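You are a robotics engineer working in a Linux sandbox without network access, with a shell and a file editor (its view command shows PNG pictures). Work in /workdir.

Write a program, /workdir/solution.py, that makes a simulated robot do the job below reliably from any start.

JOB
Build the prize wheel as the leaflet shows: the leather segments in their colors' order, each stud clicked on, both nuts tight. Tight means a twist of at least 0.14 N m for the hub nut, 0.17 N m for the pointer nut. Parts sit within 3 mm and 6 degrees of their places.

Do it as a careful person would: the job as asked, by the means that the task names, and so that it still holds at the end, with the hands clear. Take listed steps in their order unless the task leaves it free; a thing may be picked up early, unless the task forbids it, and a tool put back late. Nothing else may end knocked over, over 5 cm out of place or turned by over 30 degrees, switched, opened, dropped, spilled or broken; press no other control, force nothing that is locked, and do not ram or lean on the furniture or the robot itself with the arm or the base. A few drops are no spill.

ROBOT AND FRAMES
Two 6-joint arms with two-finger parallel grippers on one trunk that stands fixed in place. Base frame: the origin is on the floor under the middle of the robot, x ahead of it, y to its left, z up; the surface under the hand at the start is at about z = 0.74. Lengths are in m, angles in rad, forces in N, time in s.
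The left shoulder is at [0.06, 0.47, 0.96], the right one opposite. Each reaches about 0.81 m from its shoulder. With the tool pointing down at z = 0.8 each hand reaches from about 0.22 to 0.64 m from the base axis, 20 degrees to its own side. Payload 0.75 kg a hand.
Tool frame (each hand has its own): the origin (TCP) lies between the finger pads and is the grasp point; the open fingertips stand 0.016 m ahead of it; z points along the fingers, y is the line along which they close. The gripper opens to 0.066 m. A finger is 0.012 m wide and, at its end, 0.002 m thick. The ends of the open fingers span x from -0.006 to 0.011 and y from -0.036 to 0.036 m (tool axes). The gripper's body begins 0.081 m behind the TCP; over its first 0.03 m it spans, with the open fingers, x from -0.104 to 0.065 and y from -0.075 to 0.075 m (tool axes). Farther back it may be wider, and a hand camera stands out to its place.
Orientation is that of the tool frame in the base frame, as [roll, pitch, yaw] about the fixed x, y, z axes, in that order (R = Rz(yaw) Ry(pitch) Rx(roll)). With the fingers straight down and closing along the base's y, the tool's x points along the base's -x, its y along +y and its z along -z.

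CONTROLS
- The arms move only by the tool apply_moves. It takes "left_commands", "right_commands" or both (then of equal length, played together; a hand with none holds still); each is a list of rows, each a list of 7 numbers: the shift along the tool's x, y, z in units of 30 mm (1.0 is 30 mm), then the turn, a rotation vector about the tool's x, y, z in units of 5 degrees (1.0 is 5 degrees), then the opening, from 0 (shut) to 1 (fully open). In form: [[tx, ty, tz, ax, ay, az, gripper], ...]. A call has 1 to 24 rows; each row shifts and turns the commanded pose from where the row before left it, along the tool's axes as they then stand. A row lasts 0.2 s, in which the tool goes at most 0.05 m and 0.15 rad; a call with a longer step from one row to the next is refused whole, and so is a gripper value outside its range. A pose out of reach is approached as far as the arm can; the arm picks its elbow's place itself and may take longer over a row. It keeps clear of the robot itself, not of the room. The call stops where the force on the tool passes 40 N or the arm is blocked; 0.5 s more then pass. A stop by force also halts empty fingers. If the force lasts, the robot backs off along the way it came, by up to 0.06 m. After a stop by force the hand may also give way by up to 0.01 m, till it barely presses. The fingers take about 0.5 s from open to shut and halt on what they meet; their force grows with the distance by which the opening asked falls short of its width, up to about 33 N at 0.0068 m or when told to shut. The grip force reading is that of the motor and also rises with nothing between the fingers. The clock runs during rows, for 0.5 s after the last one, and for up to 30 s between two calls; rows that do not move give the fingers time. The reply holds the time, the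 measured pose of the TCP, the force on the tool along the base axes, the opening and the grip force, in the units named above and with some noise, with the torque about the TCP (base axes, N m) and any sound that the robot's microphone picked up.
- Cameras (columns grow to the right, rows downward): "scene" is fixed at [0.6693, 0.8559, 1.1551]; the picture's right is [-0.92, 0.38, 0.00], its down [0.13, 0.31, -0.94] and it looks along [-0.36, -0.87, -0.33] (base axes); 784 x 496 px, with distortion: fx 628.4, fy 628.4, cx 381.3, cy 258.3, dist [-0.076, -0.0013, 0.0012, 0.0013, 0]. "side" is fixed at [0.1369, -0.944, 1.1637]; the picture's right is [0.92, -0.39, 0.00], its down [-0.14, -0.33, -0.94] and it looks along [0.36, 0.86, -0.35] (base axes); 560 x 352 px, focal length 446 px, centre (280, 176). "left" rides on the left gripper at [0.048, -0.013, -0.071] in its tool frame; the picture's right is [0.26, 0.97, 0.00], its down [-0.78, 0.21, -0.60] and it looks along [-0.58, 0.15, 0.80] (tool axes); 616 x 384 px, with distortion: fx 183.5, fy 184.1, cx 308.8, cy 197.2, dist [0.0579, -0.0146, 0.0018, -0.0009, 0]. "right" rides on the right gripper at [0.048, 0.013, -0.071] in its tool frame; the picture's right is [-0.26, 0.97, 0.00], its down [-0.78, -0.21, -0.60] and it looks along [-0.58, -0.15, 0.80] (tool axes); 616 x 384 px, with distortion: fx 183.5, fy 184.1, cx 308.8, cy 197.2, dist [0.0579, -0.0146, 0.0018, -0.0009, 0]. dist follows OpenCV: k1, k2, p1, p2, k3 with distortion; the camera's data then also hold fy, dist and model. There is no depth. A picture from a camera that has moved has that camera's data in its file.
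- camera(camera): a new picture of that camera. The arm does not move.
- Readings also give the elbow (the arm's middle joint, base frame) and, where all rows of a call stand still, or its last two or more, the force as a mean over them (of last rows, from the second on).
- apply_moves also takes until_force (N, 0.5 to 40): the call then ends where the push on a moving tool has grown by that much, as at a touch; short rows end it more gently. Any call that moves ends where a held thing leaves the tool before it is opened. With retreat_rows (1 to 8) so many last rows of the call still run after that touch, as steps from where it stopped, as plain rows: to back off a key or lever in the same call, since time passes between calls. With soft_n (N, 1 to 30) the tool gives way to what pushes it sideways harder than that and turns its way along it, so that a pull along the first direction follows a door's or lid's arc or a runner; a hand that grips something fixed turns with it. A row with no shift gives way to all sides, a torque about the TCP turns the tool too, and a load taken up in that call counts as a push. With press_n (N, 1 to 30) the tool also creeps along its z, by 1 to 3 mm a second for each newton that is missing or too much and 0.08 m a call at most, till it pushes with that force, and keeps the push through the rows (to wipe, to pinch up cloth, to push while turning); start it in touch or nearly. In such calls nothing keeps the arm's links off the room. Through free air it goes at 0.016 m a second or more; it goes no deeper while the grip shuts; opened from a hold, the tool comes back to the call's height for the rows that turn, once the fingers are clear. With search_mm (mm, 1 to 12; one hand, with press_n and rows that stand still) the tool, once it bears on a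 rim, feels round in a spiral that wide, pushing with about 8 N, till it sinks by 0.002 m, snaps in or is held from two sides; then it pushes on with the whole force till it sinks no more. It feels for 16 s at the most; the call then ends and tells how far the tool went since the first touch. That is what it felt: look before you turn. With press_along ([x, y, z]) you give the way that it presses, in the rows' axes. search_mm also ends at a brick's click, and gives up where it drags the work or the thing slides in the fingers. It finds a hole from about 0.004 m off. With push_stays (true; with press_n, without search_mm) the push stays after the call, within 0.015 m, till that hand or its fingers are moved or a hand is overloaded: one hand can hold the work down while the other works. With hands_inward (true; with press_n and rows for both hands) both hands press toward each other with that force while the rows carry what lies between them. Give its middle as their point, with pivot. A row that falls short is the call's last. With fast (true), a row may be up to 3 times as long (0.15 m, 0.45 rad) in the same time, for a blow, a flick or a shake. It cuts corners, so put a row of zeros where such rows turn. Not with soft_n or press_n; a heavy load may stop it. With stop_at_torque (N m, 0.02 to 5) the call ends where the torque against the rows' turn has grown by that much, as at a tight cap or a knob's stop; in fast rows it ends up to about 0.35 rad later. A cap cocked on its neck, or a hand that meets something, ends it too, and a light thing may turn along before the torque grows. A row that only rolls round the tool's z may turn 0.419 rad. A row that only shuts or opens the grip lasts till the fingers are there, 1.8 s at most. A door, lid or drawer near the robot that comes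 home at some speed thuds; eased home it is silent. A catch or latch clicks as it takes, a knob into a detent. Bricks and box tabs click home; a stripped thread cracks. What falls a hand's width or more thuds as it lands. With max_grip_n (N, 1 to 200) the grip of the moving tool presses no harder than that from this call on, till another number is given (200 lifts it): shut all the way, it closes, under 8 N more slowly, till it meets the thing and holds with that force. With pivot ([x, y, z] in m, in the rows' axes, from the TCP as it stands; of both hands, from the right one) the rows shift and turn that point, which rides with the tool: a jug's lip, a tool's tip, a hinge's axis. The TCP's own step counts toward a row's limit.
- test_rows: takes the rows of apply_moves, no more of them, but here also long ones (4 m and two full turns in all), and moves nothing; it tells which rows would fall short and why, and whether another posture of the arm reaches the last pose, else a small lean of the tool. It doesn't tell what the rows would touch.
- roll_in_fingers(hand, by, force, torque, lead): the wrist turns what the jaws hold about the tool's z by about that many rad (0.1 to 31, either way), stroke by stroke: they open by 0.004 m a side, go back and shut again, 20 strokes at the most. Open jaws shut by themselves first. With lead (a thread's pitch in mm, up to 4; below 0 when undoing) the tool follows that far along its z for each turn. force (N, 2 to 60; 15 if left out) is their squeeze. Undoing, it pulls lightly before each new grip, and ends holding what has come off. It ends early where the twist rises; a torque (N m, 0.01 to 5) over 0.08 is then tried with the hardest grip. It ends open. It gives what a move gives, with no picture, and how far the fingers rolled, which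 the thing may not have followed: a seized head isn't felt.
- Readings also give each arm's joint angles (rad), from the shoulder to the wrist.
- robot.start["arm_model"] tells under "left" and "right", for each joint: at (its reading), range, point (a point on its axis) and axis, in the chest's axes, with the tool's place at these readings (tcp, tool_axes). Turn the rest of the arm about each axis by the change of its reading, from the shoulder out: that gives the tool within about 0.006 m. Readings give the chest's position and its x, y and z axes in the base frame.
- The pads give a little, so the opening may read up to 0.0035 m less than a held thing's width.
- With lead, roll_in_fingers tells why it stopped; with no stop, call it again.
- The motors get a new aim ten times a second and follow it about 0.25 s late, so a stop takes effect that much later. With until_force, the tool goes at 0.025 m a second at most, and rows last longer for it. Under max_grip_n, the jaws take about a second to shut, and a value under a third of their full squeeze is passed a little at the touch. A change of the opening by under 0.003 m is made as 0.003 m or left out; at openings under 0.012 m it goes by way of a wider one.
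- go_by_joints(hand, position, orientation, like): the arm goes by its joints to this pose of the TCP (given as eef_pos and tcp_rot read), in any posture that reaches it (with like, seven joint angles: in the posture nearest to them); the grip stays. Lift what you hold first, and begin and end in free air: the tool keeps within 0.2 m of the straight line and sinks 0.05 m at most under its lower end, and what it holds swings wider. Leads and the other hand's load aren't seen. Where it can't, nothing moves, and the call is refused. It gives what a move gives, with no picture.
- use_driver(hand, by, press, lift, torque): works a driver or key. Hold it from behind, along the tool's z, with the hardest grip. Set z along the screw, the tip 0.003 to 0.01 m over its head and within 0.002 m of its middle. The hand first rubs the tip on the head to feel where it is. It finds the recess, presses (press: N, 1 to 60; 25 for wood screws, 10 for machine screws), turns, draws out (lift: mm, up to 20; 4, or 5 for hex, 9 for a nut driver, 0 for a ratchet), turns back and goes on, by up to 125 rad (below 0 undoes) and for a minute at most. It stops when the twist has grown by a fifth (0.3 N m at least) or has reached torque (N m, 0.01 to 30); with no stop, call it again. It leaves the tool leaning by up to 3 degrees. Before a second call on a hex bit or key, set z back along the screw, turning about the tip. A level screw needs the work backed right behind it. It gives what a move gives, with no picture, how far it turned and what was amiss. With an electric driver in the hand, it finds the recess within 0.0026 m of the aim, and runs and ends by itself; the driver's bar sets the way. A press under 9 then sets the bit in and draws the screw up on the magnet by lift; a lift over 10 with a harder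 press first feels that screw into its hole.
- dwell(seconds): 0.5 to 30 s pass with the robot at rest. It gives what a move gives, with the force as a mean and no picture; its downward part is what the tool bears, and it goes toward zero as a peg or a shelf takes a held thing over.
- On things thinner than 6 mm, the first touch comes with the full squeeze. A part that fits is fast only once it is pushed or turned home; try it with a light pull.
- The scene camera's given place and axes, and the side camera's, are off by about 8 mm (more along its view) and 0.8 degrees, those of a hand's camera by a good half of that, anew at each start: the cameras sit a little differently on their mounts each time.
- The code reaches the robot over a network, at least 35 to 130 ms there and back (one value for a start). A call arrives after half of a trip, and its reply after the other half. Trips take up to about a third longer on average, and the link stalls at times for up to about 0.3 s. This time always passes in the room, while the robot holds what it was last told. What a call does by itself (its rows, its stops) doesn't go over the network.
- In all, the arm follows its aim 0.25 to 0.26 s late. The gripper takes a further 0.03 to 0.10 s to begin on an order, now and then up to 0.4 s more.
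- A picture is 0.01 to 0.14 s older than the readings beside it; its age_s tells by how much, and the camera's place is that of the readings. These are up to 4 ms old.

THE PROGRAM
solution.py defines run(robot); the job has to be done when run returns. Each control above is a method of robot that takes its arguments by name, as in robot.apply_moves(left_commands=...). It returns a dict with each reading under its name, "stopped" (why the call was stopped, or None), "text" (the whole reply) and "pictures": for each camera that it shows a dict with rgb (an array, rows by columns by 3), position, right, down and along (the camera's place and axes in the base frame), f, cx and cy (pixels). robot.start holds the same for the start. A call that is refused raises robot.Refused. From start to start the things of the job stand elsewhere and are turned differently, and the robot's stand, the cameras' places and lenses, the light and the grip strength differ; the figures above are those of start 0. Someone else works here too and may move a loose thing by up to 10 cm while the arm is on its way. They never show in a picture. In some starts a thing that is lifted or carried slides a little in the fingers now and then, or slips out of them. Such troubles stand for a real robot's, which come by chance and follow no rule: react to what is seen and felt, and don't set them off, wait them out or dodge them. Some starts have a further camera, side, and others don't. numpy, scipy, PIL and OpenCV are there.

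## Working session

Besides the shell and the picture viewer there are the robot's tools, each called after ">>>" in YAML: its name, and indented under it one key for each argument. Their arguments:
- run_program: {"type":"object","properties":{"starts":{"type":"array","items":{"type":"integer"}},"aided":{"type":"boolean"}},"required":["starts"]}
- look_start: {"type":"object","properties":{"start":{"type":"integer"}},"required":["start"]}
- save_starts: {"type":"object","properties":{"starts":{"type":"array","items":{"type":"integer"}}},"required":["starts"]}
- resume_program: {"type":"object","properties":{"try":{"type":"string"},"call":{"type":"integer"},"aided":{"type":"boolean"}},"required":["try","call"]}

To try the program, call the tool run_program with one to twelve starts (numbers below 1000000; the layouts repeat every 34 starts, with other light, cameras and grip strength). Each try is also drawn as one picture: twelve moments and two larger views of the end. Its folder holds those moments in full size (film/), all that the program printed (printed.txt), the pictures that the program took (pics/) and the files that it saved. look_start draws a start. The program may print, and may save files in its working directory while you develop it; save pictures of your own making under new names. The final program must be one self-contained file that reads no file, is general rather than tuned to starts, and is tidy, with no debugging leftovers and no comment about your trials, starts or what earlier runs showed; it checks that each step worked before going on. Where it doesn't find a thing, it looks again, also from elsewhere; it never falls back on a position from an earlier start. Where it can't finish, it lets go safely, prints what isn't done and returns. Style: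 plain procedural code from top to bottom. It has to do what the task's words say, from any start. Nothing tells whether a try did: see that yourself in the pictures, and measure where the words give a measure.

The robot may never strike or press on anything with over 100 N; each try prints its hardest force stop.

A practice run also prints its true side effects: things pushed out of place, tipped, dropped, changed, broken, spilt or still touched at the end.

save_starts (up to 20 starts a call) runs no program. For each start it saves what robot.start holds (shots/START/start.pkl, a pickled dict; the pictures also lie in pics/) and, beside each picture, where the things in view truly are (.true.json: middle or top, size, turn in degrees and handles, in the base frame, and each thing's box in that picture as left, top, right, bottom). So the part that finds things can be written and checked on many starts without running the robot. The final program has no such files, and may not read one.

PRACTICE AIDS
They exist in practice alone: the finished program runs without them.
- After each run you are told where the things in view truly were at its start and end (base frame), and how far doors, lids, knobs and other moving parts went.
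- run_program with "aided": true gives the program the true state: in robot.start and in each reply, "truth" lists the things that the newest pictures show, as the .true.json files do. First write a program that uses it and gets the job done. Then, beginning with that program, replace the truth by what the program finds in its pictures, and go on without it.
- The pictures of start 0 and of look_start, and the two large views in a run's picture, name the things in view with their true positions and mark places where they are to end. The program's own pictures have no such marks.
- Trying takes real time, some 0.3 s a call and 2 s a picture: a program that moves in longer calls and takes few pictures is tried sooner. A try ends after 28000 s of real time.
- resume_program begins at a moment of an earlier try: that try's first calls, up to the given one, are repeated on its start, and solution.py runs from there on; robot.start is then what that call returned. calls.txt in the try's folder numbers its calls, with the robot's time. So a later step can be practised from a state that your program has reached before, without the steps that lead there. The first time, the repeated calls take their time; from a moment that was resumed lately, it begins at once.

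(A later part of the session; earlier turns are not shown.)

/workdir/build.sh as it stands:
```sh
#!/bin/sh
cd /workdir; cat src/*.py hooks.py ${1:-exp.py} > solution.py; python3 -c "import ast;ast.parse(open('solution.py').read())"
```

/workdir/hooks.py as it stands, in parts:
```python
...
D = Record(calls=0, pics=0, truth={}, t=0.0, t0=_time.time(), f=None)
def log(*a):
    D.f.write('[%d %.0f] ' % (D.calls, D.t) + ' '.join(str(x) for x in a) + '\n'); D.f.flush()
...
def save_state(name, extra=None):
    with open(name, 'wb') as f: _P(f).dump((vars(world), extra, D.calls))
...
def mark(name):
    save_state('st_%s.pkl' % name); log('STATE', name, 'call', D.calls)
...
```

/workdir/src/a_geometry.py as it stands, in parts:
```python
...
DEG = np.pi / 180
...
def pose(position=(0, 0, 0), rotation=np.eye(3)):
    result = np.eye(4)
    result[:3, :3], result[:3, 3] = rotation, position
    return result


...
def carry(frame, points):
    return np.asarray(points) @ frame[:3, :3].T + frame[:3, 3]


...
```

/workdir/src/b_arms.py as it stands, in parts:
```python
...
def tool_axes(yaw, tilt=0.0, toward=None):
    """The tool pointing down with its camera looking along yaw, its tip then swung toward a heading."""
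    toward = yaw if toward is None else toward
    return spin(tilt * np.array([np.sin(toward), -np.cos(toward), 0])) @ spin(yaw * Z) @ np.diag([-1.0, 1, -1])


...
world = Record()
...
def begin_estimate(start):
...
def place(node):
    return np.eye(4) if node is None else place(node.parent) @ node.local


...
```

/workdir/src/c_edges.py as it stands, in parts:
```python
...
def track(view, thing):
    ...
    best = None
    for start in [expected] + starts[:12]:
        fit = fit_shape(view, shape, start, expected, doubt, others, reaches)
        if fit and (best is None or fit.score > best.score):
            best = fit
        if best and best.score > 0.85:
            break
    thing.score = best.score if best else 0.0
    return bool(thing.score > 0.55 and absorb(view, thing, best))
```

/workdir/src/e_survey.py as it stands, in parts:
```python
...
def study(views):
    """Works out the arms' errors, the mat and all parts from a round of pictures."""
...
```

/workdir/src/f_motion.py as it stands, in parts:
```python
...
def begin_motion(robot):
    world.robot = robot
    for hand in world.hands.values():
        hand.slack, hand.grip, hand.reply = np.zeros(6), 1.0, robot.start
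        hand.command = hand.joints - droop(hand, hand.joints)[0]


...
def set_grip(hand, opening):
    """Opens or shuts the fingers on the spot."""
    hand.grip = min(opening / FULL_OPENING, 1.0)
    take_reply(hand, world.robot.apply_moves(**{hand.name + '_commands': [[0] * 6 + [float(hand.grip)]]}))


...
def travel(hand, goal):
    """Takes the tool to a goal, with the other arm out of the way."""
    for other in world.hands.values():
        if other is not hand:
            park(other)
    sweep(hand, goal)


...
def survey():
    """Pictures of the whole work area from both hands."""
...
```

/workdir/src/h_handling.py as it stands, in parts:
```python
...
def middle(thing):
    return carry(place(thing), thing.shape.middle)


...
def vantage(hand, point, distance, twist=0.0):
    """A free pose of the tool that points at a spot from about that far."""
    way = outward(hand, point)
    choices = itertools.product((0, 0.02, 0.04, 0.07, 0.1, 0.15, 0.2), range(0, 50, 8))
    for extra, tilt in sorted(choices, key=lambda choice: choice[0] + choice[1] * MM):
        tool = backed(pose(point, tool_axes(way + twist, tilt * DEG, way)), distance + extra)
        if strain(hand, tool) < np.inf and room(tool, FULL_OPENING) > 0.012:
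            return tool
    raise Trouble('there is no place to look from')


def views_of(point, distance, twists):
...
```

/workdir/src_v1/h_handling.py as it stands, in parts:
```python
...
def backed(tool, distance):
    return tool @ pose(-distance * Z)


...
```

View /workdir/v/a.png

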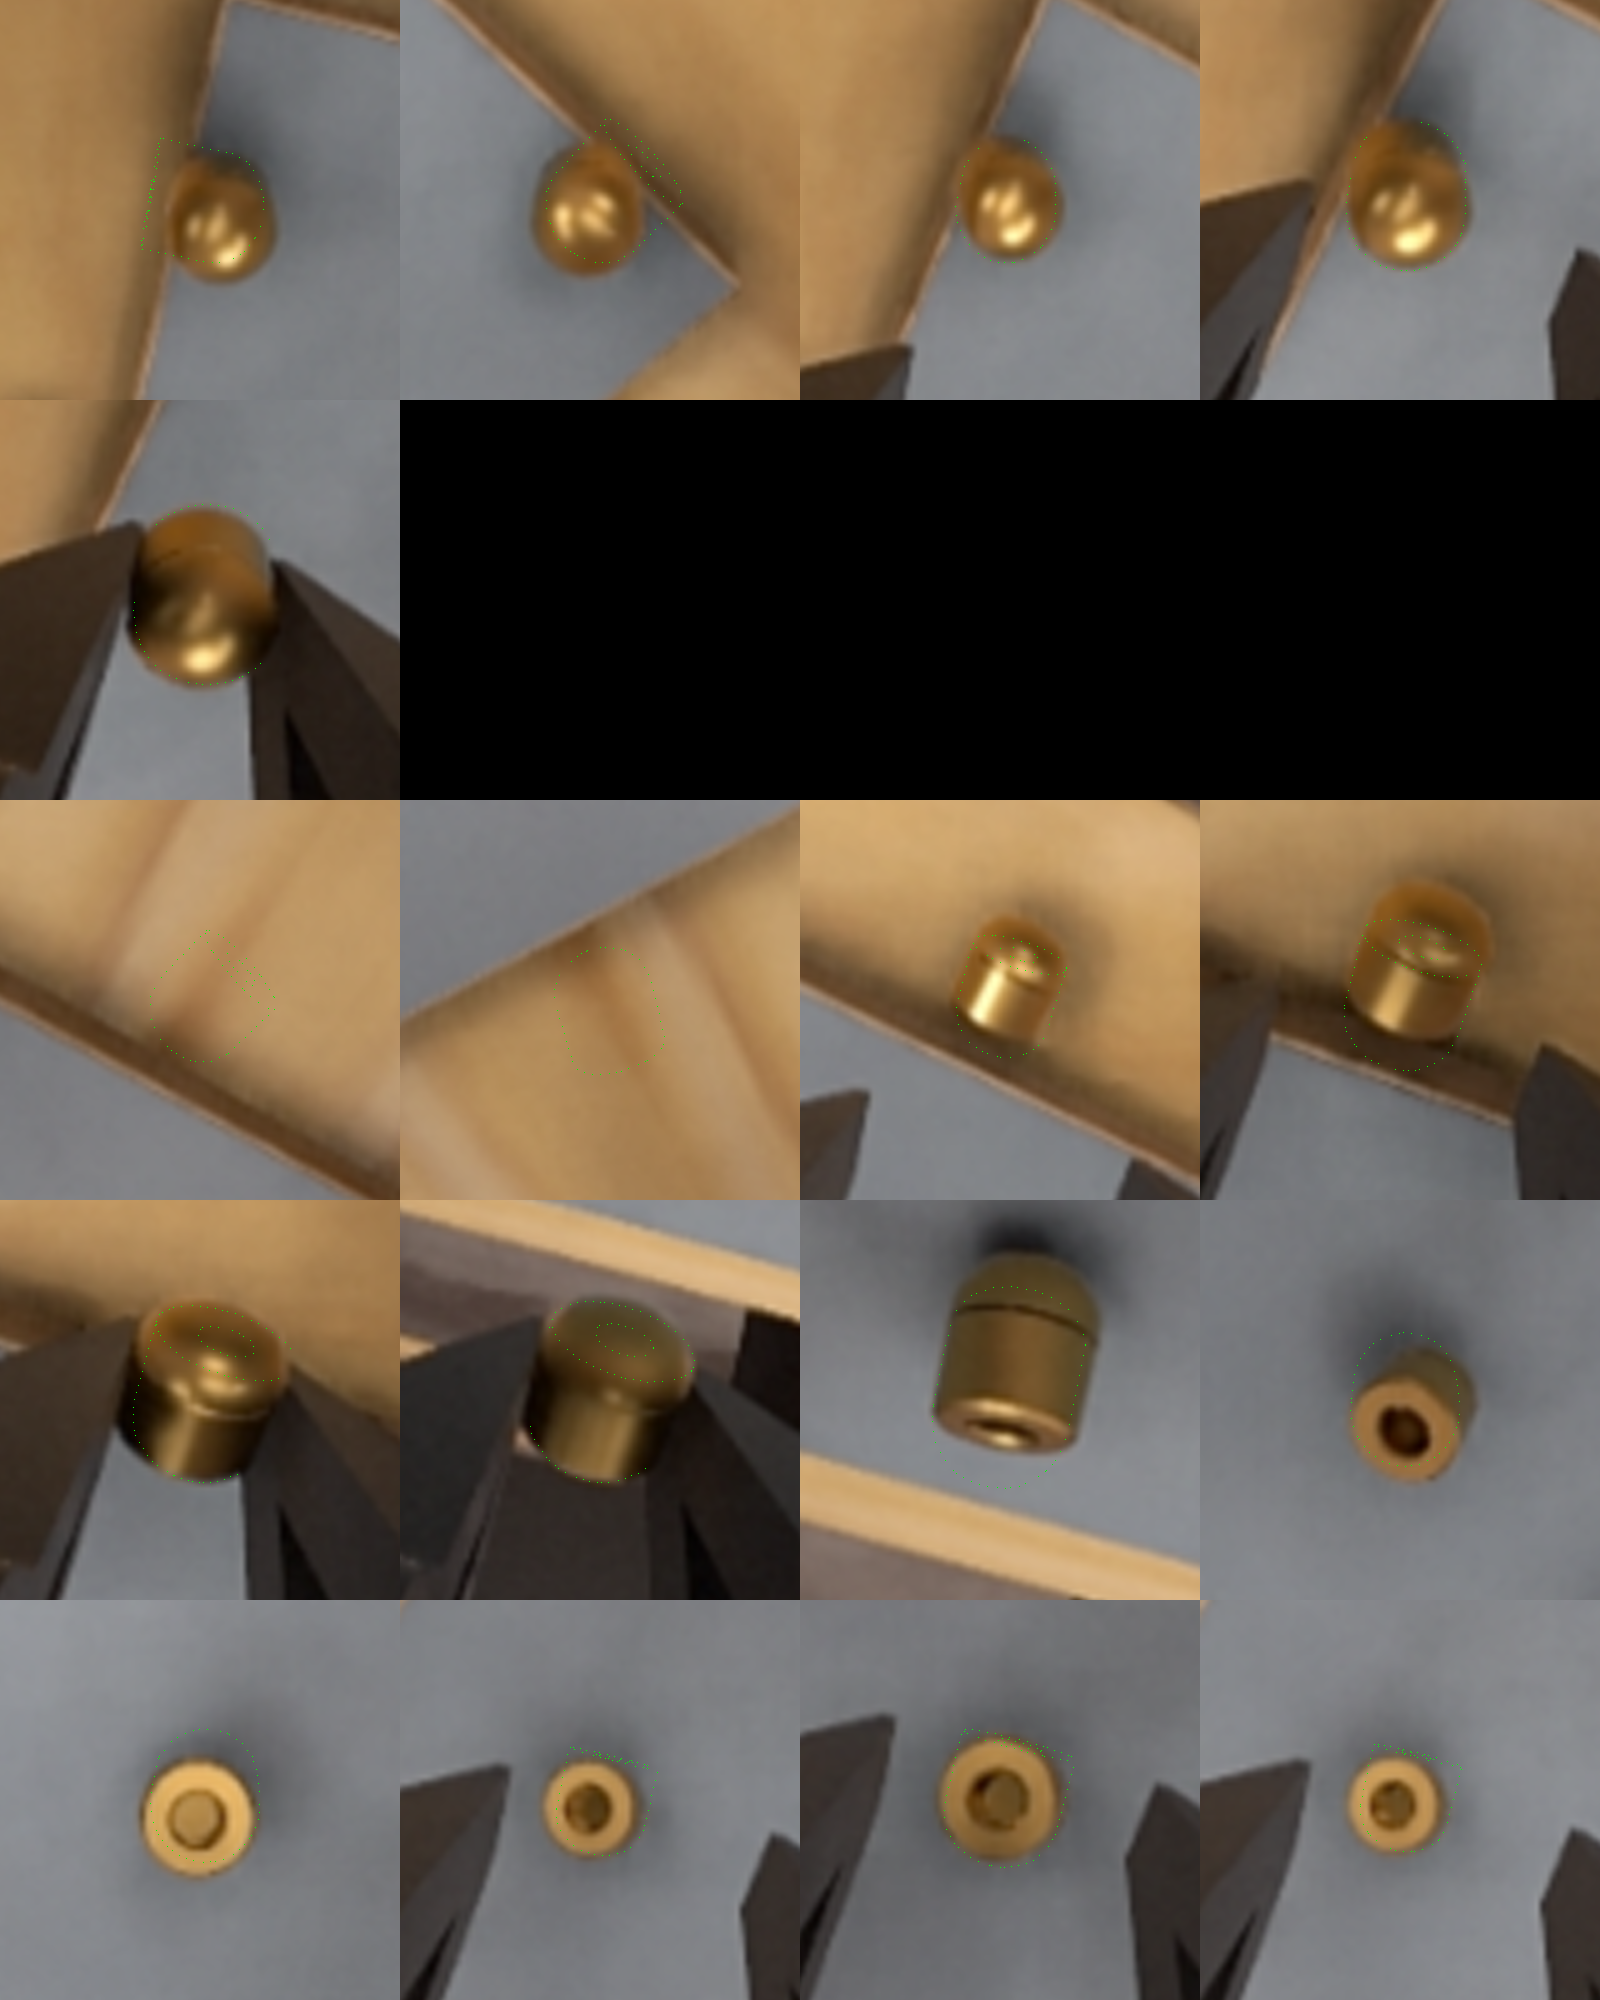

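```bash
cd /workdir && ls shots | tr '\n' ' '; ls runs | tr '\n' ' '; python3 - <<'E'
import json,glob,os
for s in range(34):
    fs=glob.glob(f'/workdir/shots/{s}/**/*.true.json',recursive=True)
    seen={}
    for f in fs:
        d=json.load(open(f));d=d if isinstance(d,list) else d.get('things',d)
        for t in d: seen[(t['name'],tuple(t['centre']))]=t
    pl=[t for t in seen.values() if 'plinth' in t['name']][0]
    odd=[t for t in seen.values() if t['tilt']>2 or abs(t['foot_top_z'][0]-0.752)>0.0015]
    print(s,'plinth',pl['centre'][:2],'|','; '.join('%s %s t%d z%s'%(t['name'].split()[-1],t['centre'][:2],t['tilt'],t['foot_top_z'][0]) for t in odd))
E
```

```text
0 1 10 11 12 13 14 15 16 17 18 19 2 20 21 22 23 24 25 26 27 28 29 3 30 31 32 33 4 5 6 7 8 9 003_start0 004_start0 005_start0 006_start0 007_start0 007_start26 008_start35 008_start45 008_start51 008_start52 008_start54 008_start55 008_start57 008_start64 009_start0 010_start0 011_start0 012_start0 013_start0 014_start0 015_start0 016_start0 017_start0 017_start105 017_start35 017_start70 018_start105 018_start35 018_start70 019_start35 019_start70 020_start0 021_start1 021_start6 021_start9 022_start6 023_start6 024_start6 0 plinth [0.478, -0.06] | segment [0.668, -0.36] t13 z0.736
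1 plinth [0.428, -0.06] | stud [0.25, 0.273] t90 z0.739; stud [0.335, 0.368] t0 z0.74
2 plinth [0.477, 0.04] | segment [0.685, -0.242] t0 z0.74
3 plinth [0.478, 0.04] | segment [0.663, -0.306] t15 z0.739; stud [0.276, 0.229] t89 z0.738; stud [0.383, 0.468] t0 z0.74
4 plinth [0.478, -0.06] | stud [0.275, 0.108] t90 z0.739
5 plinth [0.478, 0.04] | stud [0.306, 0.427] t0 z0.74; stud [0.275, 0.34] t88 z0.737
6 plinth [0.428, -0.01] | stud [0.296, 0.453] t89 z0.738
7 plinth [0.428, -0.06] | stud [0.314, 0.402] t90 z0.739
8 plinth [0.478, -0.06] | 
9 plinth [0.428, -0.16] | 
10 plinth [0.478, -0.06] | stud [0.273, 0.288] t90 z0.739; stud [0.307, 0.191] t0 z0.74
11 plinth [0.497, -0.066] | segment [0.659, -0.405] t12 z0.739; stud [0.307, 0.337] t0 z0.74; stud [0.275, 0.195] t90 z0.739
12 plinth [0.478, 0.04] | stud [0.42, 0.476] t89 z0.737; stud [0.32, 0.468] t0 z0.74; stud [0.306, 0.344] t0 z0.74
13 plinth [0.478, -0.11] | 
14 plinth [0.478, -0.11] | segment [0.669, -0.396] t13 z0.739; stud [0.307, 0.244] t0 z0.74; stud [0.338, 0.319] t0 z0.74
15 plinth [0.478, -0.06] | 
16 plinth [0.428, -0.06] | 
17 plinth [0.478, 0.04] | stud [0.293, 0.462] t125 z0.735
18 plinth [0.385, -0.178] | segment [0.601, -0.451] t15 z0.739
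19 plinth [0.478, -0.06] | stud [0.331, 0.368] t89 z0.738; stud [0.307, 0.091] t0 z0.74
20 plinth [0.478, -0.21] | stud [0.307, -0.042] t90 z0.739
21 plinth [0.478, 0.04] | stud [0.307, 0.257] t90 z0.739; stud [0.414, 0.468] t0 z0.74; stud [0.453, 0.487] t161 z0.738
22 plinth [0.478, 0.04] | stud [0.306, 0.256] t0 z0.74; stud [0.306, 0.345] t0 z0.74
23 plinth [0.428, -0.01] | stud [0.302, 0.44] t180 z0.74
24 plinth [0.528, -0.11] | segment [0.72, -0.404] t11 z0.738; stud [0.327, 0.203] t90 z0.739
25 plinth [0.478, 0.04] | segment [0.675, -0.229] t0 z0.74
26 plinth [0.478, -0.16] | segment [0.651, -0.481] t15 z0.738; stud [0.395, 0.302] t90 z0.739; stud [0.305, 0.13] t90 z0.738
27 plinth [0.478, -0.06] | stud [0.361, 0.382] t180 z0.74
28 plinth [0.428, -0.01] | segment [0.629, -0.297] t0 z0.74
29 plinth [0.525, -0.171] | stud [0.484, 0.258] t0 z0.74
30 plinth [0.478, -0.06] | stud [0.306, 0.317] t0 z0.74; stud [0.297, 0.398] t89 z0.738; stud [0.297, 0.135] t90 z0.739; stud [0.307, 0.27] t89 z0.737
31 plinth [0.497, -0.01] | stud [0.305, 0.357] t0 z0.74; stud [0.277, 0.022] t90 z0.739; stud [0.307, -0.093] t0 z0.74
32 plinth [0.478, 0.04] | stud [0.305, 0.438] t0 z0.74; stud [0.307, 0.221] t89 z0.737
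33 plinth [0.478, -0.06] | stud [0.322, 0.368] t90 z0.739; stud [0.307, 0.241] t90 z0.739; stud [0.278, 0.188] t90 z0.739
```

```bash
cd /workdir && python3 - <<'E'
p='src/h_handling.py';s=open(p).read()
s=s.replace("""        tool = backed(pose(point, tool_axes(way + twist, tilt * DEG, way)), distance + extra)
""","""        tool = pose(point, tool_axes(way + twist, tilt * DEG, way)) @ pose([0.02, 0, -distance - extra])
""")
open(p,'w').write(s)
p='src/c_edges.py';s=open(p).read()
s=s.replace("thing.score > 0.55 and absorb","thing.score > (0.45 if riders else 0.55) and absorb")
open(p,'w').write(s)
E
cat > exp.py <<'E'
def experiment(robot):
    begin_estimate(robot.start); begin_motion(robot)
    global snap
    truths = {}; old = snap
    def snap(hand):
        v = old(hand)
        for t in D.truth:
            if 'stud' in t['name'] or 'plinth' in t['name']: truths[tuple(np.round(t['centre'], 2))] = t
        return v
    views = survey(); study(views); T = world.things; mark('survey')
    h = world.hands['left']; low = []
    for x, y in ((-0.165, -0.05), (-0.165, 0.1), (-0.165, 0.25), (-0.165, 0.4), (-0.02, 0.42)):
        p = carry(place(T['mat']), [x, y, 0.008])
        travel(h, vantage(h, p, 0.085, 0)); low.append(snap(h))
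    pl = [t for t in truths.values() if 'plinth' in t['name']][0]
    shift = (middle(T['plinth']) - pl['centre']) * [1, 1, 0]
    studs = sorted([t for t in truths.values() if 'stud' in t['name']], key=lambda t: t['centre'][2]); close = []
    for t in studs[:3]:
        p = np.array(t['centre']) + shift
        close.append((t, p, views_of(p, 0.035, (-110, 0, 110))))
    for v in views + low + [v for c in close for v in c[2]]: v.rgb = v.rgb.clip(0, 255).astype(np.float16); v.colours = None
    save_state('data.pkl', (views, low, close, studs, shift))
    set_grip(h, 0); log('grip', h.reply['left_grasp_force'])
E
./build.sh
```

```text
(no output)
```

>>> run_program:
  starts: [137,139,140,141,146,148,153,157,159,162,166,167]
  aided: true

```text
start 137: the program ran to its end; ended at 151 s after 62 calls; force stops 0; side effects: none; picture: runs/025_start137/film.png
truly, at the start (base frame, m): wheel plinth middle [0.428, -0.06, 0.8], turned -90.0 degrees; nylon bush middle [0.352, 0.165, 0.76], turned -90.0 degrees; wheel disc middle [0.531, 0.304, 0.769], turned 167.0 degrees; red leather segment middle [0.524, -0.245, 0.759], turned 0.0 degrees; cream leather segment middle [0.328, -0.46, 0.759], turned 176.0 degrees; blue leather segment middle [0.407, -0.217, 0.759], turned 0.0 degrees; yellow leather segment middle [0.567, -0.46, 0.759], turned 30.0 degrees; black leather segment middle [0.567, -0.338, 0.759], turned 97.0 degrees; green leather segment middle [0.294, -0.219, 0.759], turned 143.0 degrees; hub cover middle [0.43, 0.098, 0.761], turned -90.0 degrees; pointer post middle [0.358, 0.098, 0.782], turned -90.0 degrees; pointer arrow middle [0.497, 0.102, 0.757], turned -147.0 degrees; dome stud middle [0.271, 0.333, 0.759],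 turned 24.0 degrees; dome stud middle [0.25, 0.273, 0.747], turned 90.0 degrees; dome stud middle [0.335, 0.368, 0.747], turned 66.0 degrees; dome stud middle [0.283, -0.078, 0.759], turned -103.0 degrees
truly, at the end (base frame, m): wheel plinth middle [0.428, -0.06, 0.8], turned -90.0 degrees; nylon bush middle [0.352, 0.165, 0.76], turned -90.0 degrees; wheel disc middle [0.531, 0.304, 0.769], turned 167.0 degrees; red leather segment middle [0.524, -0.245, 0.759], turned 0.0 degrees; cream leather segment middle [0.328, -0.46, 0.759], turned 176.0 degrees; blue leather segment middle [0.407, -0.217, 0.759], turned 0.0 degrees; yellow leather segment middle [0.567, -0.46, 0.759], turned 30.0 degrees; black leather segment middle [0.567, -0.338, 0.759], turned 97.0 degrees; green leather segment middle [0.294, -0.219, 0.759], turned 143.0 degrees; hub cover middle [0.43, 0.098, 0.761], turned -90.0 degrees; pointer post middle [0.358, 0.098, 0.782], turned -90.0 degrees; pointer arrow middle [0.497, 0.102, 0.757], turned -147.0 degrees; dome stud middle [0.271, 0.333, 0.759], turned 24.0 degrees; dome stud middle [0.25, 0.273, 0.747], turned 90.0 degrees; dome stud middle [0.335, 0.368, 0.747], turned 66.0 degrees; dome stud middle [0.283, -0.078, 0.759], turned -103.0 degrees
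calls 62 pics 26 real 347

start 139: the program ran to its end; ended at 157 s after 63 calls; force stops 0; side effects: none; picture: runs/025_start139/film.png
truly, at the start (base frame, m): wheel plinth middle [0.477, 0.04, 0.8], turned -90.0 degrees; nylon bush middle [0.402, 0.265, 0.76], turned -90.0 degrees; wheel disc middle [0.608, 0.423, 0.769], turned 34.0 degrees; red leather segment middle [0.574, -0.145, 0.759], turned 0.0 degrees; cream leather segment middle [0.38, -0.348, 0.759], turned 74.0 degrees; blue leather segment middle [0.481, -0.145, 0.759], turned 0.0 degrees; yellow leather segment middle [0.663, -0.306, 0.754], turned -173.0 degrees; black leather segment middle [0.543, -0.336, 0.759], turned 49.0 degrees; green leather segment middle [0.393, -0.109, 0.759], turned 90.0 degrees; hub cover middle [0.473, 0.178, 0.761], turned 0.0 degrees; pointer post middle [0.384, 0.208, 0.782], turned -16.0 degrees; pointer arrow middle [0.575, 0.169, 0.757], turned 82.0 degrees; dome stud middle [0.321, 0.348, 0.759], turned 170.0 degrees; dome stud middle [0.276, 0.229, 0.747], turned 95.0 degrees; dome stud middle [0.383, 0.468, 0.747], turned 49.0 degrees; dome stud middle [0.348, 0.426, 0.759], turned 165.0 degrees
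truly, at the end (base frame, m): wheel plinth middle [0.477, 0.04, 0.8], turned -90.0 degrees; nylon bush middle [0.402, 0.265, 0.76], turned -90.0 degrees; wheel disc middle [0.608, 0.423, 0.769], turned 34.0 degrees; red leather segment middle [0.574, -0.145, 0.759], turned 0.0 degrees; cream leather segment middle [0.38, -0.348, 0.759], turned 74.0 degrees; blue leather segment middle [0.481, -0.145, 0.759], turned 0.0 degrees; yellow leather segment middle [0.663, -0.306, 0.754], turned -173.0 degrees; black leather segment middle [0.543, -0.336, 0.759], turned 49.0 degrees; green leather segment middle [0.393, -0.109, 0.759], turned 90.0 degrees; hub cover middle [0.473, 0.178, 0.761], turned 0.0 degrees; pointer post middle [0.384, 0.208, 0.782], turned -16.0 degrees; pointer arrow middle [0.575, 0.169, 0.757], turned 82.0 degrees; dome stud middle [0.321, 0.348, 0.759], turned 170.0 degrees; dome stud middle [0.276, 0.229, 0.747], turned 95.0 degrees; dome stud middle [0.383, 0.468, 0.747], turned 49.0 degrees; dome stud middle [0.348, 0.426, 0.759], turned 165.0 degrees
calls 63 pics 26 real 358

start 140: the program ran to its end; ended at 161 s after 65 calls; force stops 0; side effects: none; picture: runs/025_start140/film.png
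truly, at the start (base frame, m): wheel plinth middle [0.478, -0.06, 0.8], turned -90.0 degrees; nylon bush middle [0.402, 0.165, 0.76], turned -90.0 degrees; wheel disc middle [0.558, 0.328, 0.769], turned 13.0 degrees; red leather segment middle [0.598, -0.261, 0.759], turned 11.0 degrees; cream leather segment middle [0.326, -0.357, 0.759], turned 179.0 degrees; blue leather segment middle [0.481, -0.245, 0.759], turned 0.0 degrees; yellow leather segment middle [0.592, -0.442, 0.759], turned -30.0 degrees; black leather segment middle [0.454, -0.416, 0.759], turned 3.0 degrees; green leather segment middle [0.388, -0.245, 0.759], turned 0.0 degrees; hub cover middle [0.45, 0.088, 0.761], turned 1.0 degrees; pointer post middle [0.396, 0.102, 0.782], turned 114.0 degrees; pointer arrow middle [0.532, 0.11, 0.757], turned -150.0 degrees; dome stud middle [0.342, 0.353, 0.759], turned 17.0 degrees; dome stud middle [0.316, 0.04, 0.759], turned 114.0 degrees; dome stud middle [0.345, 0.206, 0.759], turned -70.0 degrees; dome stud middle [0.275, 0.108, 0.747], turned -84.0 degrees
truly, at the end (base frame, m): wheel plinth middle [0.478, -0.06, 0.8], turned -90.0 degrees; nylon bush middle [0.402, 0.165, 0.76], turned -90.0 degrees; wheel disc middle [0.558, 0.328, 0.769], turned 13.0 degrees; red leather segment middle [0.598, -0.261, 0.759], turned 11.0 degrees; cream leather segment middle [0.326, -0.357, 0.759], turned 179.0 degrees; blue leather segment middle [0.481, -0.245, 0.759], turned 0.0 degrees; yellow leather segment middle [0.592, -0.442, 0.759], turned -30.0 degrees; black leather segment middle [0.454, -0.416, 0.759], turned 3.0 degrees; green leather segment middle [0.388, -0.245, 0.759], turned 0.0 degrees; hub cover middle [0.45, 0.088, 0.761],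 turned 1.0 degrees; pointer post middle [0.396, 0.102, 0.782], turned 114.0 degrees; pointer arrow middle [0.532, 0.11, 0.757], turned -150.0 degrees; dome stud middle [0.342, 0.353, 0.759], turned 17.0 degrees; dome stud middle [0.316, 0.04, 0.759], turned 114.0 degrees; dome stud middle [0.345, 0.206, 0.759], turned -70.0 degrees; dome stud middle [0.275, 0.108, 0.747], turned -84.0 degrees
calls 65 pics 26 real 416

start 141: the program ran to its end; ended at 158 s after 65 calls; force stops 0; side effects: none; picture: runs/025_start141/film.png
truly, at the start (base frame, m): wheel plinth middle [0.478, 0.04, 0.8], turned -90.0 degrees; nylon bush middle [0.402, 0.265, 0.76], turned -90.0 degrees; wheel disc middle [0.571, 0.418, 0.769], turned -14.0 degrees; red leather segment middle [0.574, -0.145, 0.759], turned 0.0 degrees; cream leather segment middle [0.589, -0.249, 0.759], turned -110.0 degrees; blue leather segment middle [0.481, -0.145, 0.759], turned 0.0 degrees; yellow leather segment middle [0.577, -0.358, 0.759], turned 18.0 degrees; black leather segment middle [0.418, -0.303, 0.759], turned 73.0 degrees; green leather segment middle [0.375, -0.139, 0.759], turned 146.0 degrees; hub cover middle [0.478, 0.221, 0.761], turned 32.0 degrees; pointer post middle [0.408, 0.198, 0.782], turned -90.0 degrees; pointer arrow middle [0.562, 0.21, 0.757], turned 126.0 degrees; dome stud middle [0.344, 0.273, 0.759], turned -156.0 degrees; dome stud middle [0.349, 0.41, 0.759], turned -148.0 degrees; dome stud middle [0.306, 0.427, 0.747], turned 72.0 degrees; dome stud middle [0.275, 0.34, 0.747], turned 93.0 degrees
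truly, at the end (base frame, m): wheel plinth middle [0.478, 0.04, 0.8], turned -90.0 degrees; nylon bush middle [0.402, 0.265, 0.76], turned -90.0 degrees; wheel disc middle [0.571, 0.418, 0.769], turned -14.0 degrees; red leather segment middle [0.574, -0.145, 0.759], turned 0.0 degrees; cream leather segment middle [0.589, -0.249, 0.759], turned -110.0 degrees; blue leather segment middle [0.481, -0.145, 0.759], turned 0.0 degrees; yellow leather segment middle [0.577, -0.358, 0.759], turned 18.0 degrees; black leather segment middle [0.418, -0.303, 0.759], turned 73.0 degrees; green leather segment middle [0.375, -0.139, 0.759], turned 146.0 degrees; hub cover middle [0.478, 0.221, 0.761], turned 32.0 degrees; pointer post middle [0.408, 0.198, 0.782], turned -90.0 degrees; pointer arrow middle [0.562, 0.21, 0.757], turned 126.0 degrees; dome stud middle [0.344, 0.273, 0.759], turned -156.0 degrees; dome stud middle [0.349, 0.41, 0.759], turned -148.0 degrees; dome stud middle [0.306, 0.427, 0.747], turned 72.0 degrees; dome stud middle [0.275, 0.34, 0.747], turned 93.0 degrees
calls 65 pics 26 real 368

start 146: the program ran to its end; ended at 153 s after 65 calls; force stops 0; side effects: none; picture: runs/025_start146/film.png
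truly, at the start (base frame, m): wheel plinth middle [0.478, -0.06, 0.8], turned -90.0 degrees; nylon bush middle [0.551, 0.189, 0.76], turned 26.0 degrees; wheel disc middle [0.544, 0.349, 0.769], turned 92.0 degrees; red leather segment middle [0.574, -0.245, 0.759], turned 0.0 degrees; cream leather segment middle [0.366, -0.351, 0.759], turned 105.0 degrees; blue leather segment middle [0.481, -0.245, 0.759], turned 0.0 degrees; yellow leather segment middle [0.567, -0.424, 0.759], turned -6.0 degrees; black leather segment middle [0.481, -0.37, 0.759], turned 0.0 degrees; green leather segment middle [0.367, -0.228, 0.759], turned -67.0 degrees; hub cover middle [0.485, 0.09, 0.761], turned 46.0 degrees; pointer post middle [0.408, 0.098, 0.782], turned -90.0 degrees; pointer arrow middle [0.584, 0.109, 0.757], turned 40.0 degrees; dome stud middle [0.273, 0.288, 0.747], turned 93.0 degrees; dome stud middle [0.33, -0.036, 0.759], turned 28.0 degrees; dome stud middle [0.307, 0.191, 0.747], turned -104.0 degrees; dome stud middle [0.32, 0.248, 0.759], turned 130.0 degrees
truly, at the end (base frame, m): wheel plinth middle [0.478, -0.06, 0.8], turned -90.0 degrees; nylon bush middle [0.551, 0.189, 0.76], turned 26.0 degrees; wheel disc middle [0.544, 0.349, 0.769], turned 92.0 degrees; red leather segment middle [0.574, -0.245, 0.759], turned 0.0 degrees; cream leather segment middle [0.366, -0.351, 0.759], turned 105.0 degrees; blue leather segment middle [0.481, -0.245, 0.759], turned 0.0 degrees; yellow leather segment middle [0.567, -0.424, 0.759], turned -6.0 degrees; black leather segment middle [0.481, -0.37, 0.759], turned 0.0 degrees; green leather segment middle [0.367, -0.228, 0.759], turned -67.0 degrees; hub cover middle [0.485, 0.09, 0.761], turned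 46.0 degrees; pointer post middle [0.408, 0.098, 0.782], turned -90.0 degrees; pointer arrow middle [0.584, 0.109, 0.757], turned 40.0 degrees; dome stud middle [0.273, 0.288, 0.747], turned 93.0 degrees; dome stud middle [0.33, -0.036, 0.759], turned 28.0 degrees; dome stud middle [0.307, 0.191, 0.747], turned -104.0 degrees; dome stud middle [0.32, 0.248, 0.759], turned 130.0 degrees
calls 65 pics 26 real 362

start 148: the program ran to its end; ended at 156 s after 64 calls; force stops 0; side effects: none; picture: runs/025_start148/film.png
truly, at the start (base frame, m): wheel plinth middle [0.478, 0.04, 0.8], turned -90.0 degrees; nylon bush middle [0.402, 0.265, 0.76], turned -90.0 degrees; wheel disc middle [0.559, 0.397, 0.769], turned -104.0 degrees; red leather segment middle [0.574, -0.145, 0.759], turned 0.0 degrees; cream leather segment middle [0.333, -0.296, 0.759], turned 80.0 degrees; blue leather segment middle [0.481, -0.149, 0.759], turned -158.0 degrees; yellow leather segment middle [0.59, -0.329, 0.759], turned 145.0 degrees; black leather segment middle [0.481, -0.27, 0.759], turned 0.0 degrees; green leather segment middle [0.358, -0.148, 0.759], turned -35.0 degrees; hub cover middle [0.48, 0.198, 0.761], turned -90.0 degrees; pointer post middle [0.424, 0.214, 0.782], turned -28.0 degrees; pointer arrow middle [0.56, 0.199, 0.757], turned 77.0 degrees; dome stud middle [0.342, 0.393, 0.759], turned 146.0 degrees; dome stud middle [0.42, 0.476, 0.747], turned -180.0 degrees; dome stud middle [0.32, 0.468, 0.747], turned 0.0 degrees; dome stud middle [0.306, 0.344, 0.747], turned 27.0 degrees
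truly, at the end (base frame, m): wheel plinth middle [0.478, 0.04, 0.8], turned -90.0 degrees; nylon bush middle [0.402, 0.265, 0.76], turned -90.0 degrees; wheel disc middle [0.559, 0.397, 0.769], turned -104.0 degrees; red leather segment middle [0.574, -0.145, 0.759], turned 0.0 degrees; cream leather segment middle [0.333, -0.296, 0.759], turned 80.0 degrees; blue leather segment middle [0.481, -0.149, 0.759], turned -158.0 degrees; yellow leather segment middle [0.59, -0.329, 0.759], turned 145.0 degrees; black leather segment middle [0.481, -0.27, 0.759], turned 0.0 degrees; green leather segment middle [0.358, -0.148, 0.759], turned -35.0 degrees; hub cover middle [0.48, 0.198, 0.761], turned -90.0 degrees; pointer post middle [0.424, 0.214, 0.782], turned -28.0 degrees; pointer arrow middle [0.56, 0.199, 0.757], turned 77.0 degrees; dome stud middle [0.342, 0.393, 0.759], turned 146.0 degrees; dome stud middle [0.42, 0.476, 0.747], turned -180.0 degrees; dome stud middle [0.32, 0.468, 0.747], turned 0.0 degrees; dome stud middle [0.306, 0.344, 0.747], turned 27.0 degrees
calls 64 pics 26 real 405

start 153: the program ran to its end; ended at 156 s after 65 calls; force stops 0; side effects: none; picture: runs/025_start153/film.png
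truly, at the start (base frame, m): wheel plinth middle [0.477, 0.04, 0.8], turned -90.0 degrees; nylon bush middle [0.402, 0.265, 0.76], turned -90.0 degrees; wheel disc middle [0.601, 0.381, 0.769], turned 100.0 degrees; red leather segment middle [0.587, -0.157, 0.759], turned 14.0 degrees; cream leather segment middle [0.351, -0.33, 0.759], turned 37.0 degrees; blue leather segment middle [0.496, -0.133, 0.759], turned 6.0 degrees; yellow leather segment middle [0.594, -0.355, 0.759], turned 115.0 degrees; black leather segment middle [0.481, -0.27, 0.759], turned 0.0 degrees; green leather segment middle [0.38, -0.159, 0.759], turned -82.0 degrees; hub cover middle [0.48, 0.198, 0.761], turned -90.0 degrees; pointer post middle [0.408, 0.198, 0.782], turned -90.0 degrees; pointer arrow middle [0.587, 0.183, 0.757], turned -134.0 degrees; dome stud middle [0.335, 0.335, 0.759], turned -60.0 degrees; dome stud middle [0.317, 0.264, 0.759], turned 114.0 degrees; dome stud middle [0.321, 0.42, 0.759], turned -1.0 degrees; dome stud middle [0.293, 0.463, 0.748], turned -133.0 degrees
truly, at the end (base frame, m): wheel plinth middle [0.477, 0.04, 0.8], turned -90.0 degrees; nylon bush middle [0.402, 0.265, 0.76], turned -90.0 degrees; wheel disc middle [0.601, 0.381, 0.769], turned 100.0 degrees; red leather segment middle [0.587, -0.157, 0.759], turned 14.0 degrees; cream leather segment middle [0.351, -0.33, 0.759], turned 37.0 degrees; blue leather segment middle [0.496, -0.133, 0.759], turned 6.0 degrees; yellow leather segment middle [0.594, -0.355, 0.759], turned 115.0 degrees; black leather segment middle [0.481, -0.27, 0.759], turned 0.0 degrees; green leather segment middle [0.38, -0.159, 0.759], turned -82.0 degrees; hub cover middle [0.48, 0.198, 0.761],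 turned -90.0 degrees; pointer post middle [0.408, 0.198, 0.782], turned -90.0 degrees; pointer arrow middle [0.587, 0.183, 0.757], turned -134.0 degrees; dome stud middle [0.335, 0.335, 0.759], turned -60.0 degrees; dome stud middle [0.317, 0.264, 0.759], turned 114.0 degrees; dome stud middle [0.321, 0.42, 0.759], turned -1.0 degrees; dome stud middle [0.293, 0.463, 0.748], turned -133.0 degrees
calls 65 pics 26 real 388

start 157: the program ran to its end; ended at 149 s after 64 calls; force stops 0; side effects: none; picture: runs/025_start157/film.png
truly, at the start (base frame, m): wheel plinth middle [0.477, 0.04, 0.8], turned -90.0 degrees; nylon bush middle [0.402, 0.265, 0.76], turned -90.0 degrees; wheel disc middle [0.54, 0.35, 0.769], turned -90.0 degrees; red leather segment middle [0.58, -0.131, 0.759], turned 122.0 degrees; cream leather segment middle [0.528, -0.259, 0.759], turned -156.0 degrees; blue leather segment middle [0.481, -0.145, 0.759], turned 0.0 degrees; yellow leather segment middle [0.514, -0.369, 0.759], turned 110.0 degrees; black leather segment middle [0.64, -0.295, 0.759], turned 31.0 degrees; green leather segment middle [0.338, -0.154, 0.759], turned 23.0 degrees; hub cover middle [0.48, 0.198, 0.761], turned -90.0 degrees; pointer post middle [0.408, 0.198, 0.782], turned -90.0 degrees; pointer arrow middle [0.574, 0.199, 0.757], turned -46.0 degrees; dome stud middle [0.307, 0.257, 0.747], turned -90.0 degrees; dome stud middle [0.414, 0.468, 0.747], turned -25.0 degrees; dome stud middle [0.453, 0.487, 0.748], turned 82.0 degrees; dome stud middle [0.327, 0.311, 0.759], turned -128.0 degrees
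truly, at the end (base frame, m): wheel plinth middle [0.477, 0.04, 0.8], turned -90.0 degrees; nylon bush middle [0.402, 0.265, 0.76], turned -90.0 degrees; wheel disc middle [0.54, 0.35, 0.769], turned -90.0 degrees; red leather segment middle [0.58, -0.131, 0.759], turned 122.0 degrees; cream leather segment middle [0.528, -0.259, 0.759], turned -156.0 degrees; blue leather segment middle [0.481, -0.145, 0.759], turned 0.0 degrees; yellow leather segment middle [0.514, -0.369, 0.759], turned 110.0 degrees; black leather segment middle [0.64, -0.295, 0.759], turned 31.0 degrees; green leather segment middle [0.338, -0.154, 0.759], turned 23.0 degrees; hub cover middle [0.48, 0.198, 0.761], turned -90.0 degrees; pointer post middle [0.408, 0.198, 0.782], turned -90.0 degrees; pointer arrow middle [0.574, 0.199, 0.757], turned -46.0 degrees; dome stud middle [0.307, 0.257, 0.747], turned -90.0 degrees; dome stud middle [0.414, 0.468, 0.747], turned -25.0 degrees; dome stud middle [0.453, 0.487, 0.748], turned 82.0 degrees; dome stud middle [0.327, 0.311, 0.759], turned -128.0 degrees
calls 64 pics 26 real 394

start 159: the program ran to its end; ended at 151 s after 63 calls; force stops 0; side effects: none; picture: runs/025_start159/film.png
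truly, at the start (base frame, m): wheel plinth middle [0.428, -0.01, 0.8], turned -90.0 degrees; nylon bush middle [0.352, 0.215, 0.76], turned -90.0 degrees; wheel disc middle [0.528, 0.359, 0.769], turned -128.0 degrees; red leather segment middle [0.546, -0.208, 0.759], turned -11.0 degrees; cream leather segment middle [0.339, -0.404, 0.759], turned 170.0 degrees; blue leather segment middle [0.431, -0.195, 0.759], turned 0.0 degrees; yellow leather segment middle [0.544, -0.388, 0.759], turned 155.0 degrees; black leather segment middle [0.431, -0.32, 0.759], turned 0.0 degrees; green leather segment middle [0.312, -0.166, 0.759], turned 80.0 degrees; hub cover middle [0.43, 0.148, 0.761], turned -90.0 degrees; pointer post middle [0.358, 0.148, 0.782], turned -90.0 degrees; pointer arrow middle [0.534, 0.132, 0.757], turned -90.0 degrees; dome stud middle [0.3, 0.375, 0.759], turned -90.0 degrees; dome stud middle [0.283, 0.314, 0.759], turned 153.0 degrees; dome stud middle [0.29, 0.253, 0.759], turned 47.0 degrees; dome stud middle [0.302, 0.44, 0.747], turned -98.0 degrees
truly, at the end (base frame, m): wheel plinth middle [0.428, -0.01, 0.8], turned -90.0 degrees; nylon bush middle [0.352, 0.215, 0.76], turned -90.0 degrees; wheel disc middle [0.528, 0.359, 0.769], turned -128.0 degrees; red leather segment middle [0.546, -0.208, 0.759], turned -11.0 degrees; cream leather segment middle [0.339, -0.404, 0.759], turned 170.0 degrees; blue leather segment middle [0.431, -0.195, 0.759], turned 0.0 degrees; yellow leather segment middle [0.544, -0.388, 0.759], turned 155.0 degrees; black leather segment middle [0.431, -0.32, 0.759], turned 0.0 degrees; green leather segment middle [0.312, -0.166, 0.759], turned 80.0 degrees; hub cover middle [0.43, 0.148, 0.761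], turned -90.0 degrees; pointer post middle [0.358, 0.148, 0.782], turned -90.0 degrees; pointer arrow middle [0.534, 0.132, 0.757], turned -90.0 degrees; dome stud middle [0.3, 0.375, 0.759], turned -90.0 degrees; dome stud middle [0.283, 0.314, 0.759], turned 153.0 degrees; dome stud middle [0.29, 0.253, 0.759], turned 47.0 degrees; dome stud middle [0.302, 0.44, 0.747], turned -98.0 degrees
calls 63 pics 26 real 391

start 162: the program ran to its end; ended at 159 s after 65 calls; force stops 0; side effects: none; picture: runs/025_start162/film.png
truly, at the start (base frame, m): wheel plinth middle [0.478, -0.16, 0.8], turned -90.0 degrees; nylon bush middle [0.402, 0.065, 0.76], turned -90.0 degrees; wheel disc middle [0.562, 0.2, 0.769], turned -97.0 degrees; red leather segment middle [0.554, -0.327, 0.759], turned 179.0 degrees; cream leather segment middle [0.36, -0.472, 0.759], turned -122.0 degrees; blue leather segment middle [0.481, -0.345, 0.759], turned 0.0 degrees; yellow leather segment middle [0.651, -0.481, 0.758], turned 41.0 degrees; black leather segment middle [0.481, -0.47, 0.759], turned 0.0 degrees; green leather segment middle [0.373, -0.348, 0.759], turned 117.0 degrees; hub cover middle [0.48, -0.002, 0.761], turned -90.0 degrees; pointer post middle [0.397, -0.022, 0.782], turned 78.0 degrees; pointer arrow middle [0.565, -0.018, 0.757], turned -113.0 degrees; dome stud middle [0.395, 0.302, 0.747], turned -3.0 degrees; dome stud middle [0.305, 0.13, 0.747], turned 90.0 degrees; dome stud middle [0.328, 0.255, 0.759], turned 119.0 degrees; dome stud middle [0.356, 0.195, 0.759], turned 167.0 degrees
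truly, at the end (base frame, m): wheel plinth middle [0.478, -0.16, 0.8], turned -90.0 degrees; nylon bush middle [0.402, 0.065, 0.76], turned -90.0 degrees; wheel disc middle [0.562, 0.2, 0.769], turned -97.0 degrees; red leather segment middle [0.554, -0.327, 0.759], turned 179.0 degrees; cream leather segment middle [0.36, -0.472, 0.759], turned -122.0 degrees; blue leather segment middle [0.481, -0.345, 0.759], turned 0.0 degrees; yellow leather segment middle [0.651, -0.481, 0.758], turned 41.0 degrees; black leather segment middle [0.481, -0.47, 0.759], turned 0.0 degrees; green leather segment middle [0.373, -0.348, 0.759], turned 117.0 degrees; hub cover middle [0.48, -0.002, 0.761], turned -90.0 degrees; pointer post middle [0.397, -0.022, 0.782], turned 78.0 degrees; pointer arrow middle [0.565, -0.018, 0.757], turned -113.0 degrees; dome stud middle [0.395, 0.302, 0.747], turned -3.0 degrees; dome stud middle [0.305, 0.13, 0.747], turned 90.0 degrees; dome stud middle [0.328, 0.255, 0.759], turned 119.0 degrees; dome stud middle [0.356, 0.195, 0.759], turned 167.0 degrees
calls 65 pics 26 real 398

start 166: the program ran to its end; ended at 156 s after 66 calls; force stops 0; side effects: none; picture: runs/025_start166/film.png
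truly, at the start (base frame, m): wheel plinth middle [0.478, -0.06, 0.8], turned -90.0 degrees; nylon bush middle [0.405, 0.205, 0.76], turned -32.0 degrees; wheel disc middle [0.611, 0.271, 0.769], turned 79.0 degrees; red leather segment middle [0.574, -0.245, 0.759], turned 0.0 degrees; cream leather segment middle [0.399, -0.446, 0.759], turned -179.0 degrees; blue leather segment middle [0.481, -0.245, 0.759], turned 0.0 degrees; yellow leather segment middle [0.623, -0.448, 0.759], turned -96.0 degrees; black leather segment middle [0.481, -0.37, 0.759], turned 0.0 degrees; green leather segment middle [0.361, -0.229, 0.759], turned 138.0 degrees; hub cover middle [0.48, 0.098, 0.761], turned -90.0 degrees; pointer post middle [0.408, 0.098, 0.782], turned -90.0 degrees; pointer arrow middle [0.577, 0.098, 0.757], turned -90.0 degrees; dome stud middle [0.306, 0.317, 0.747], turned 36.0 degrees; dome stud middle [0.297, 0.398, 0.747], turned -158.0 degrees; dome stud middle [0.297, 0.135, 0.747], turned 97.0 degrees; dome stud middle [0.307, 0.27, 0.747], turned 90.0 degrees
truly, at the end (base frame, m): wheel plinth middle [0.478, -0.06, 0.8], turned -90.0 degrees; nylon bush middle [0.405, 0.205, 0.76], turned -32.0 degrees; wheel disc middle [0.611, 0.271, 0.769], turned 79.0 degrees; red leather segment middle [0.574, -0.245, 0.759], turned 0.0 degrees; cream leather segment middle [0.399, -0.446, 0.759], turned -179.0 degrees; blue leather segment middle [0.481, -0.245, 0.759], turned 0.0 degrees; yellow leather segment middle [0.623, -0.448, 0.759], turned -96.0 degrees; black leather segment middle [0.481, -0.37, 0.759], turned 0.0 degrees; green leather segment middle [0.361, -0.229, 0.759], turned 138.0 degrees; hub cover middle [0.48, 0.098, 0.761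], turned -90.0 degrees; pointer post middle [0.408, 0.098, 0.782], turned -90.0 degrees; pointer arrow middle [0.577, 0.098, 0.757], turned -90.0 degrees; dome stud middle [0.306, 0.317, 0.747], turned 36.0 degrees; dome stud middle [0.297, 0.398, 0.747], turned -158.0 degrees; dome stud middle [0.297, 0.135, 0.747], turned 97.0 degrees; dome stud middle [0.307, 0.27, 0.747], turned 90.0 degrees
calls 66 pics 26 real 392

start 167: the program ran to its end; ended at 160 s after 68 calls; force stops 0; side effects: none; picture: runs/025_start167/film.png
truly, at the start (base frame, m): wheel plinth middle [0.497, -0.01, 0.8], turned -90.0 degrees; nylon bush middle [0.402, 0.215, 0.76], turned -90.0 degrees; wheel disc middle [0.595, 0.348, 0.769], turned 15.0 degrees; red leather segment middle [0.574, -0.195, 0.759], turned 0.0 degrees; cream leather segment middle [0.403, -0.417, 0.759], turned -7.0 degrees; blue leather segment middle [0.481, -0.195, 0.759], turned 0.0 degrees; yellow leather segment middle [0.594, -0.357, 0.759], turned -168.0 degrees; black leather segment middle [0.483, -0.377, 0.759], turned 179.0 degrees; green leather segment middle [0.388, -0.195, 0.759], turned 0.0 degrees; hub cover middle [0.513, 0.135, 0.761], turned 95.0 degrees; pointer post middle [0.408, 0.148, 0.782], turned -90.0 degrees; pointer arrow middle [0.583, 0.158, 0.757], turned -168.0 degrees; dome stud middle [0.305, 0.357, 0.747], turned 104.0 degrees; dome stud middle [0.277, 0.022, 0.747], turned 93.0 degrees; dome stud middle [0.332, 0.305, 0.759], turned 73.0 degrees; dome stud middle [0.307, -0.093, 0.747], turned 18.0 degrees
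truly, at the end (base frame, m): wheel plinth middle [0.497, -0.01, 0.8], turned -90.0 degrees; nylon bush middle [0.402, 0.215, 0.76], turned -90.0 degrees; wheel disc middle [0.595, 0.348, 0.769], turned 15.0 degrees; red leather segment middle [0.574, -0.195, 0.759], turned 0.0 degrees; cream leather segment middle [0.403, -0.417, 0.759], turned -7.0 degrees; blue leather segment middle [0.481, -0.195, 0.759], turned 0.0 degrees; yellow leather segment middle [0.594, -0.357, 0.759], turned -168.0 degrees; black leather segment middle [0.483, -0.377, 0.759], turned 179.0 degrees; green leather segment middle [0.388, -0.195, 0.759], turned 0.0 degrees; hub cover middle [0.513, 0.135, 0.761], turned 95.0 degrees; pointer post middle [0.408, 0.148, 0.782], turned -90.0 degrees; pointer arrow middle [0.583, 0.158, 0.757], turned -168.0 degrees; dome stud middle [0.29, 0.405, 0.747], turned 111.0 degrees; dome stud middle [0.277, 0.022, 0.747], turned 93.0 degrees; dome stud middle [0.332, 0.305, 0.759], turned 73.0 degrees; dome stud middle [0.307, -0.093, 0.747], turned 18.0 degrees
calls 68 pics 26 real 392
```

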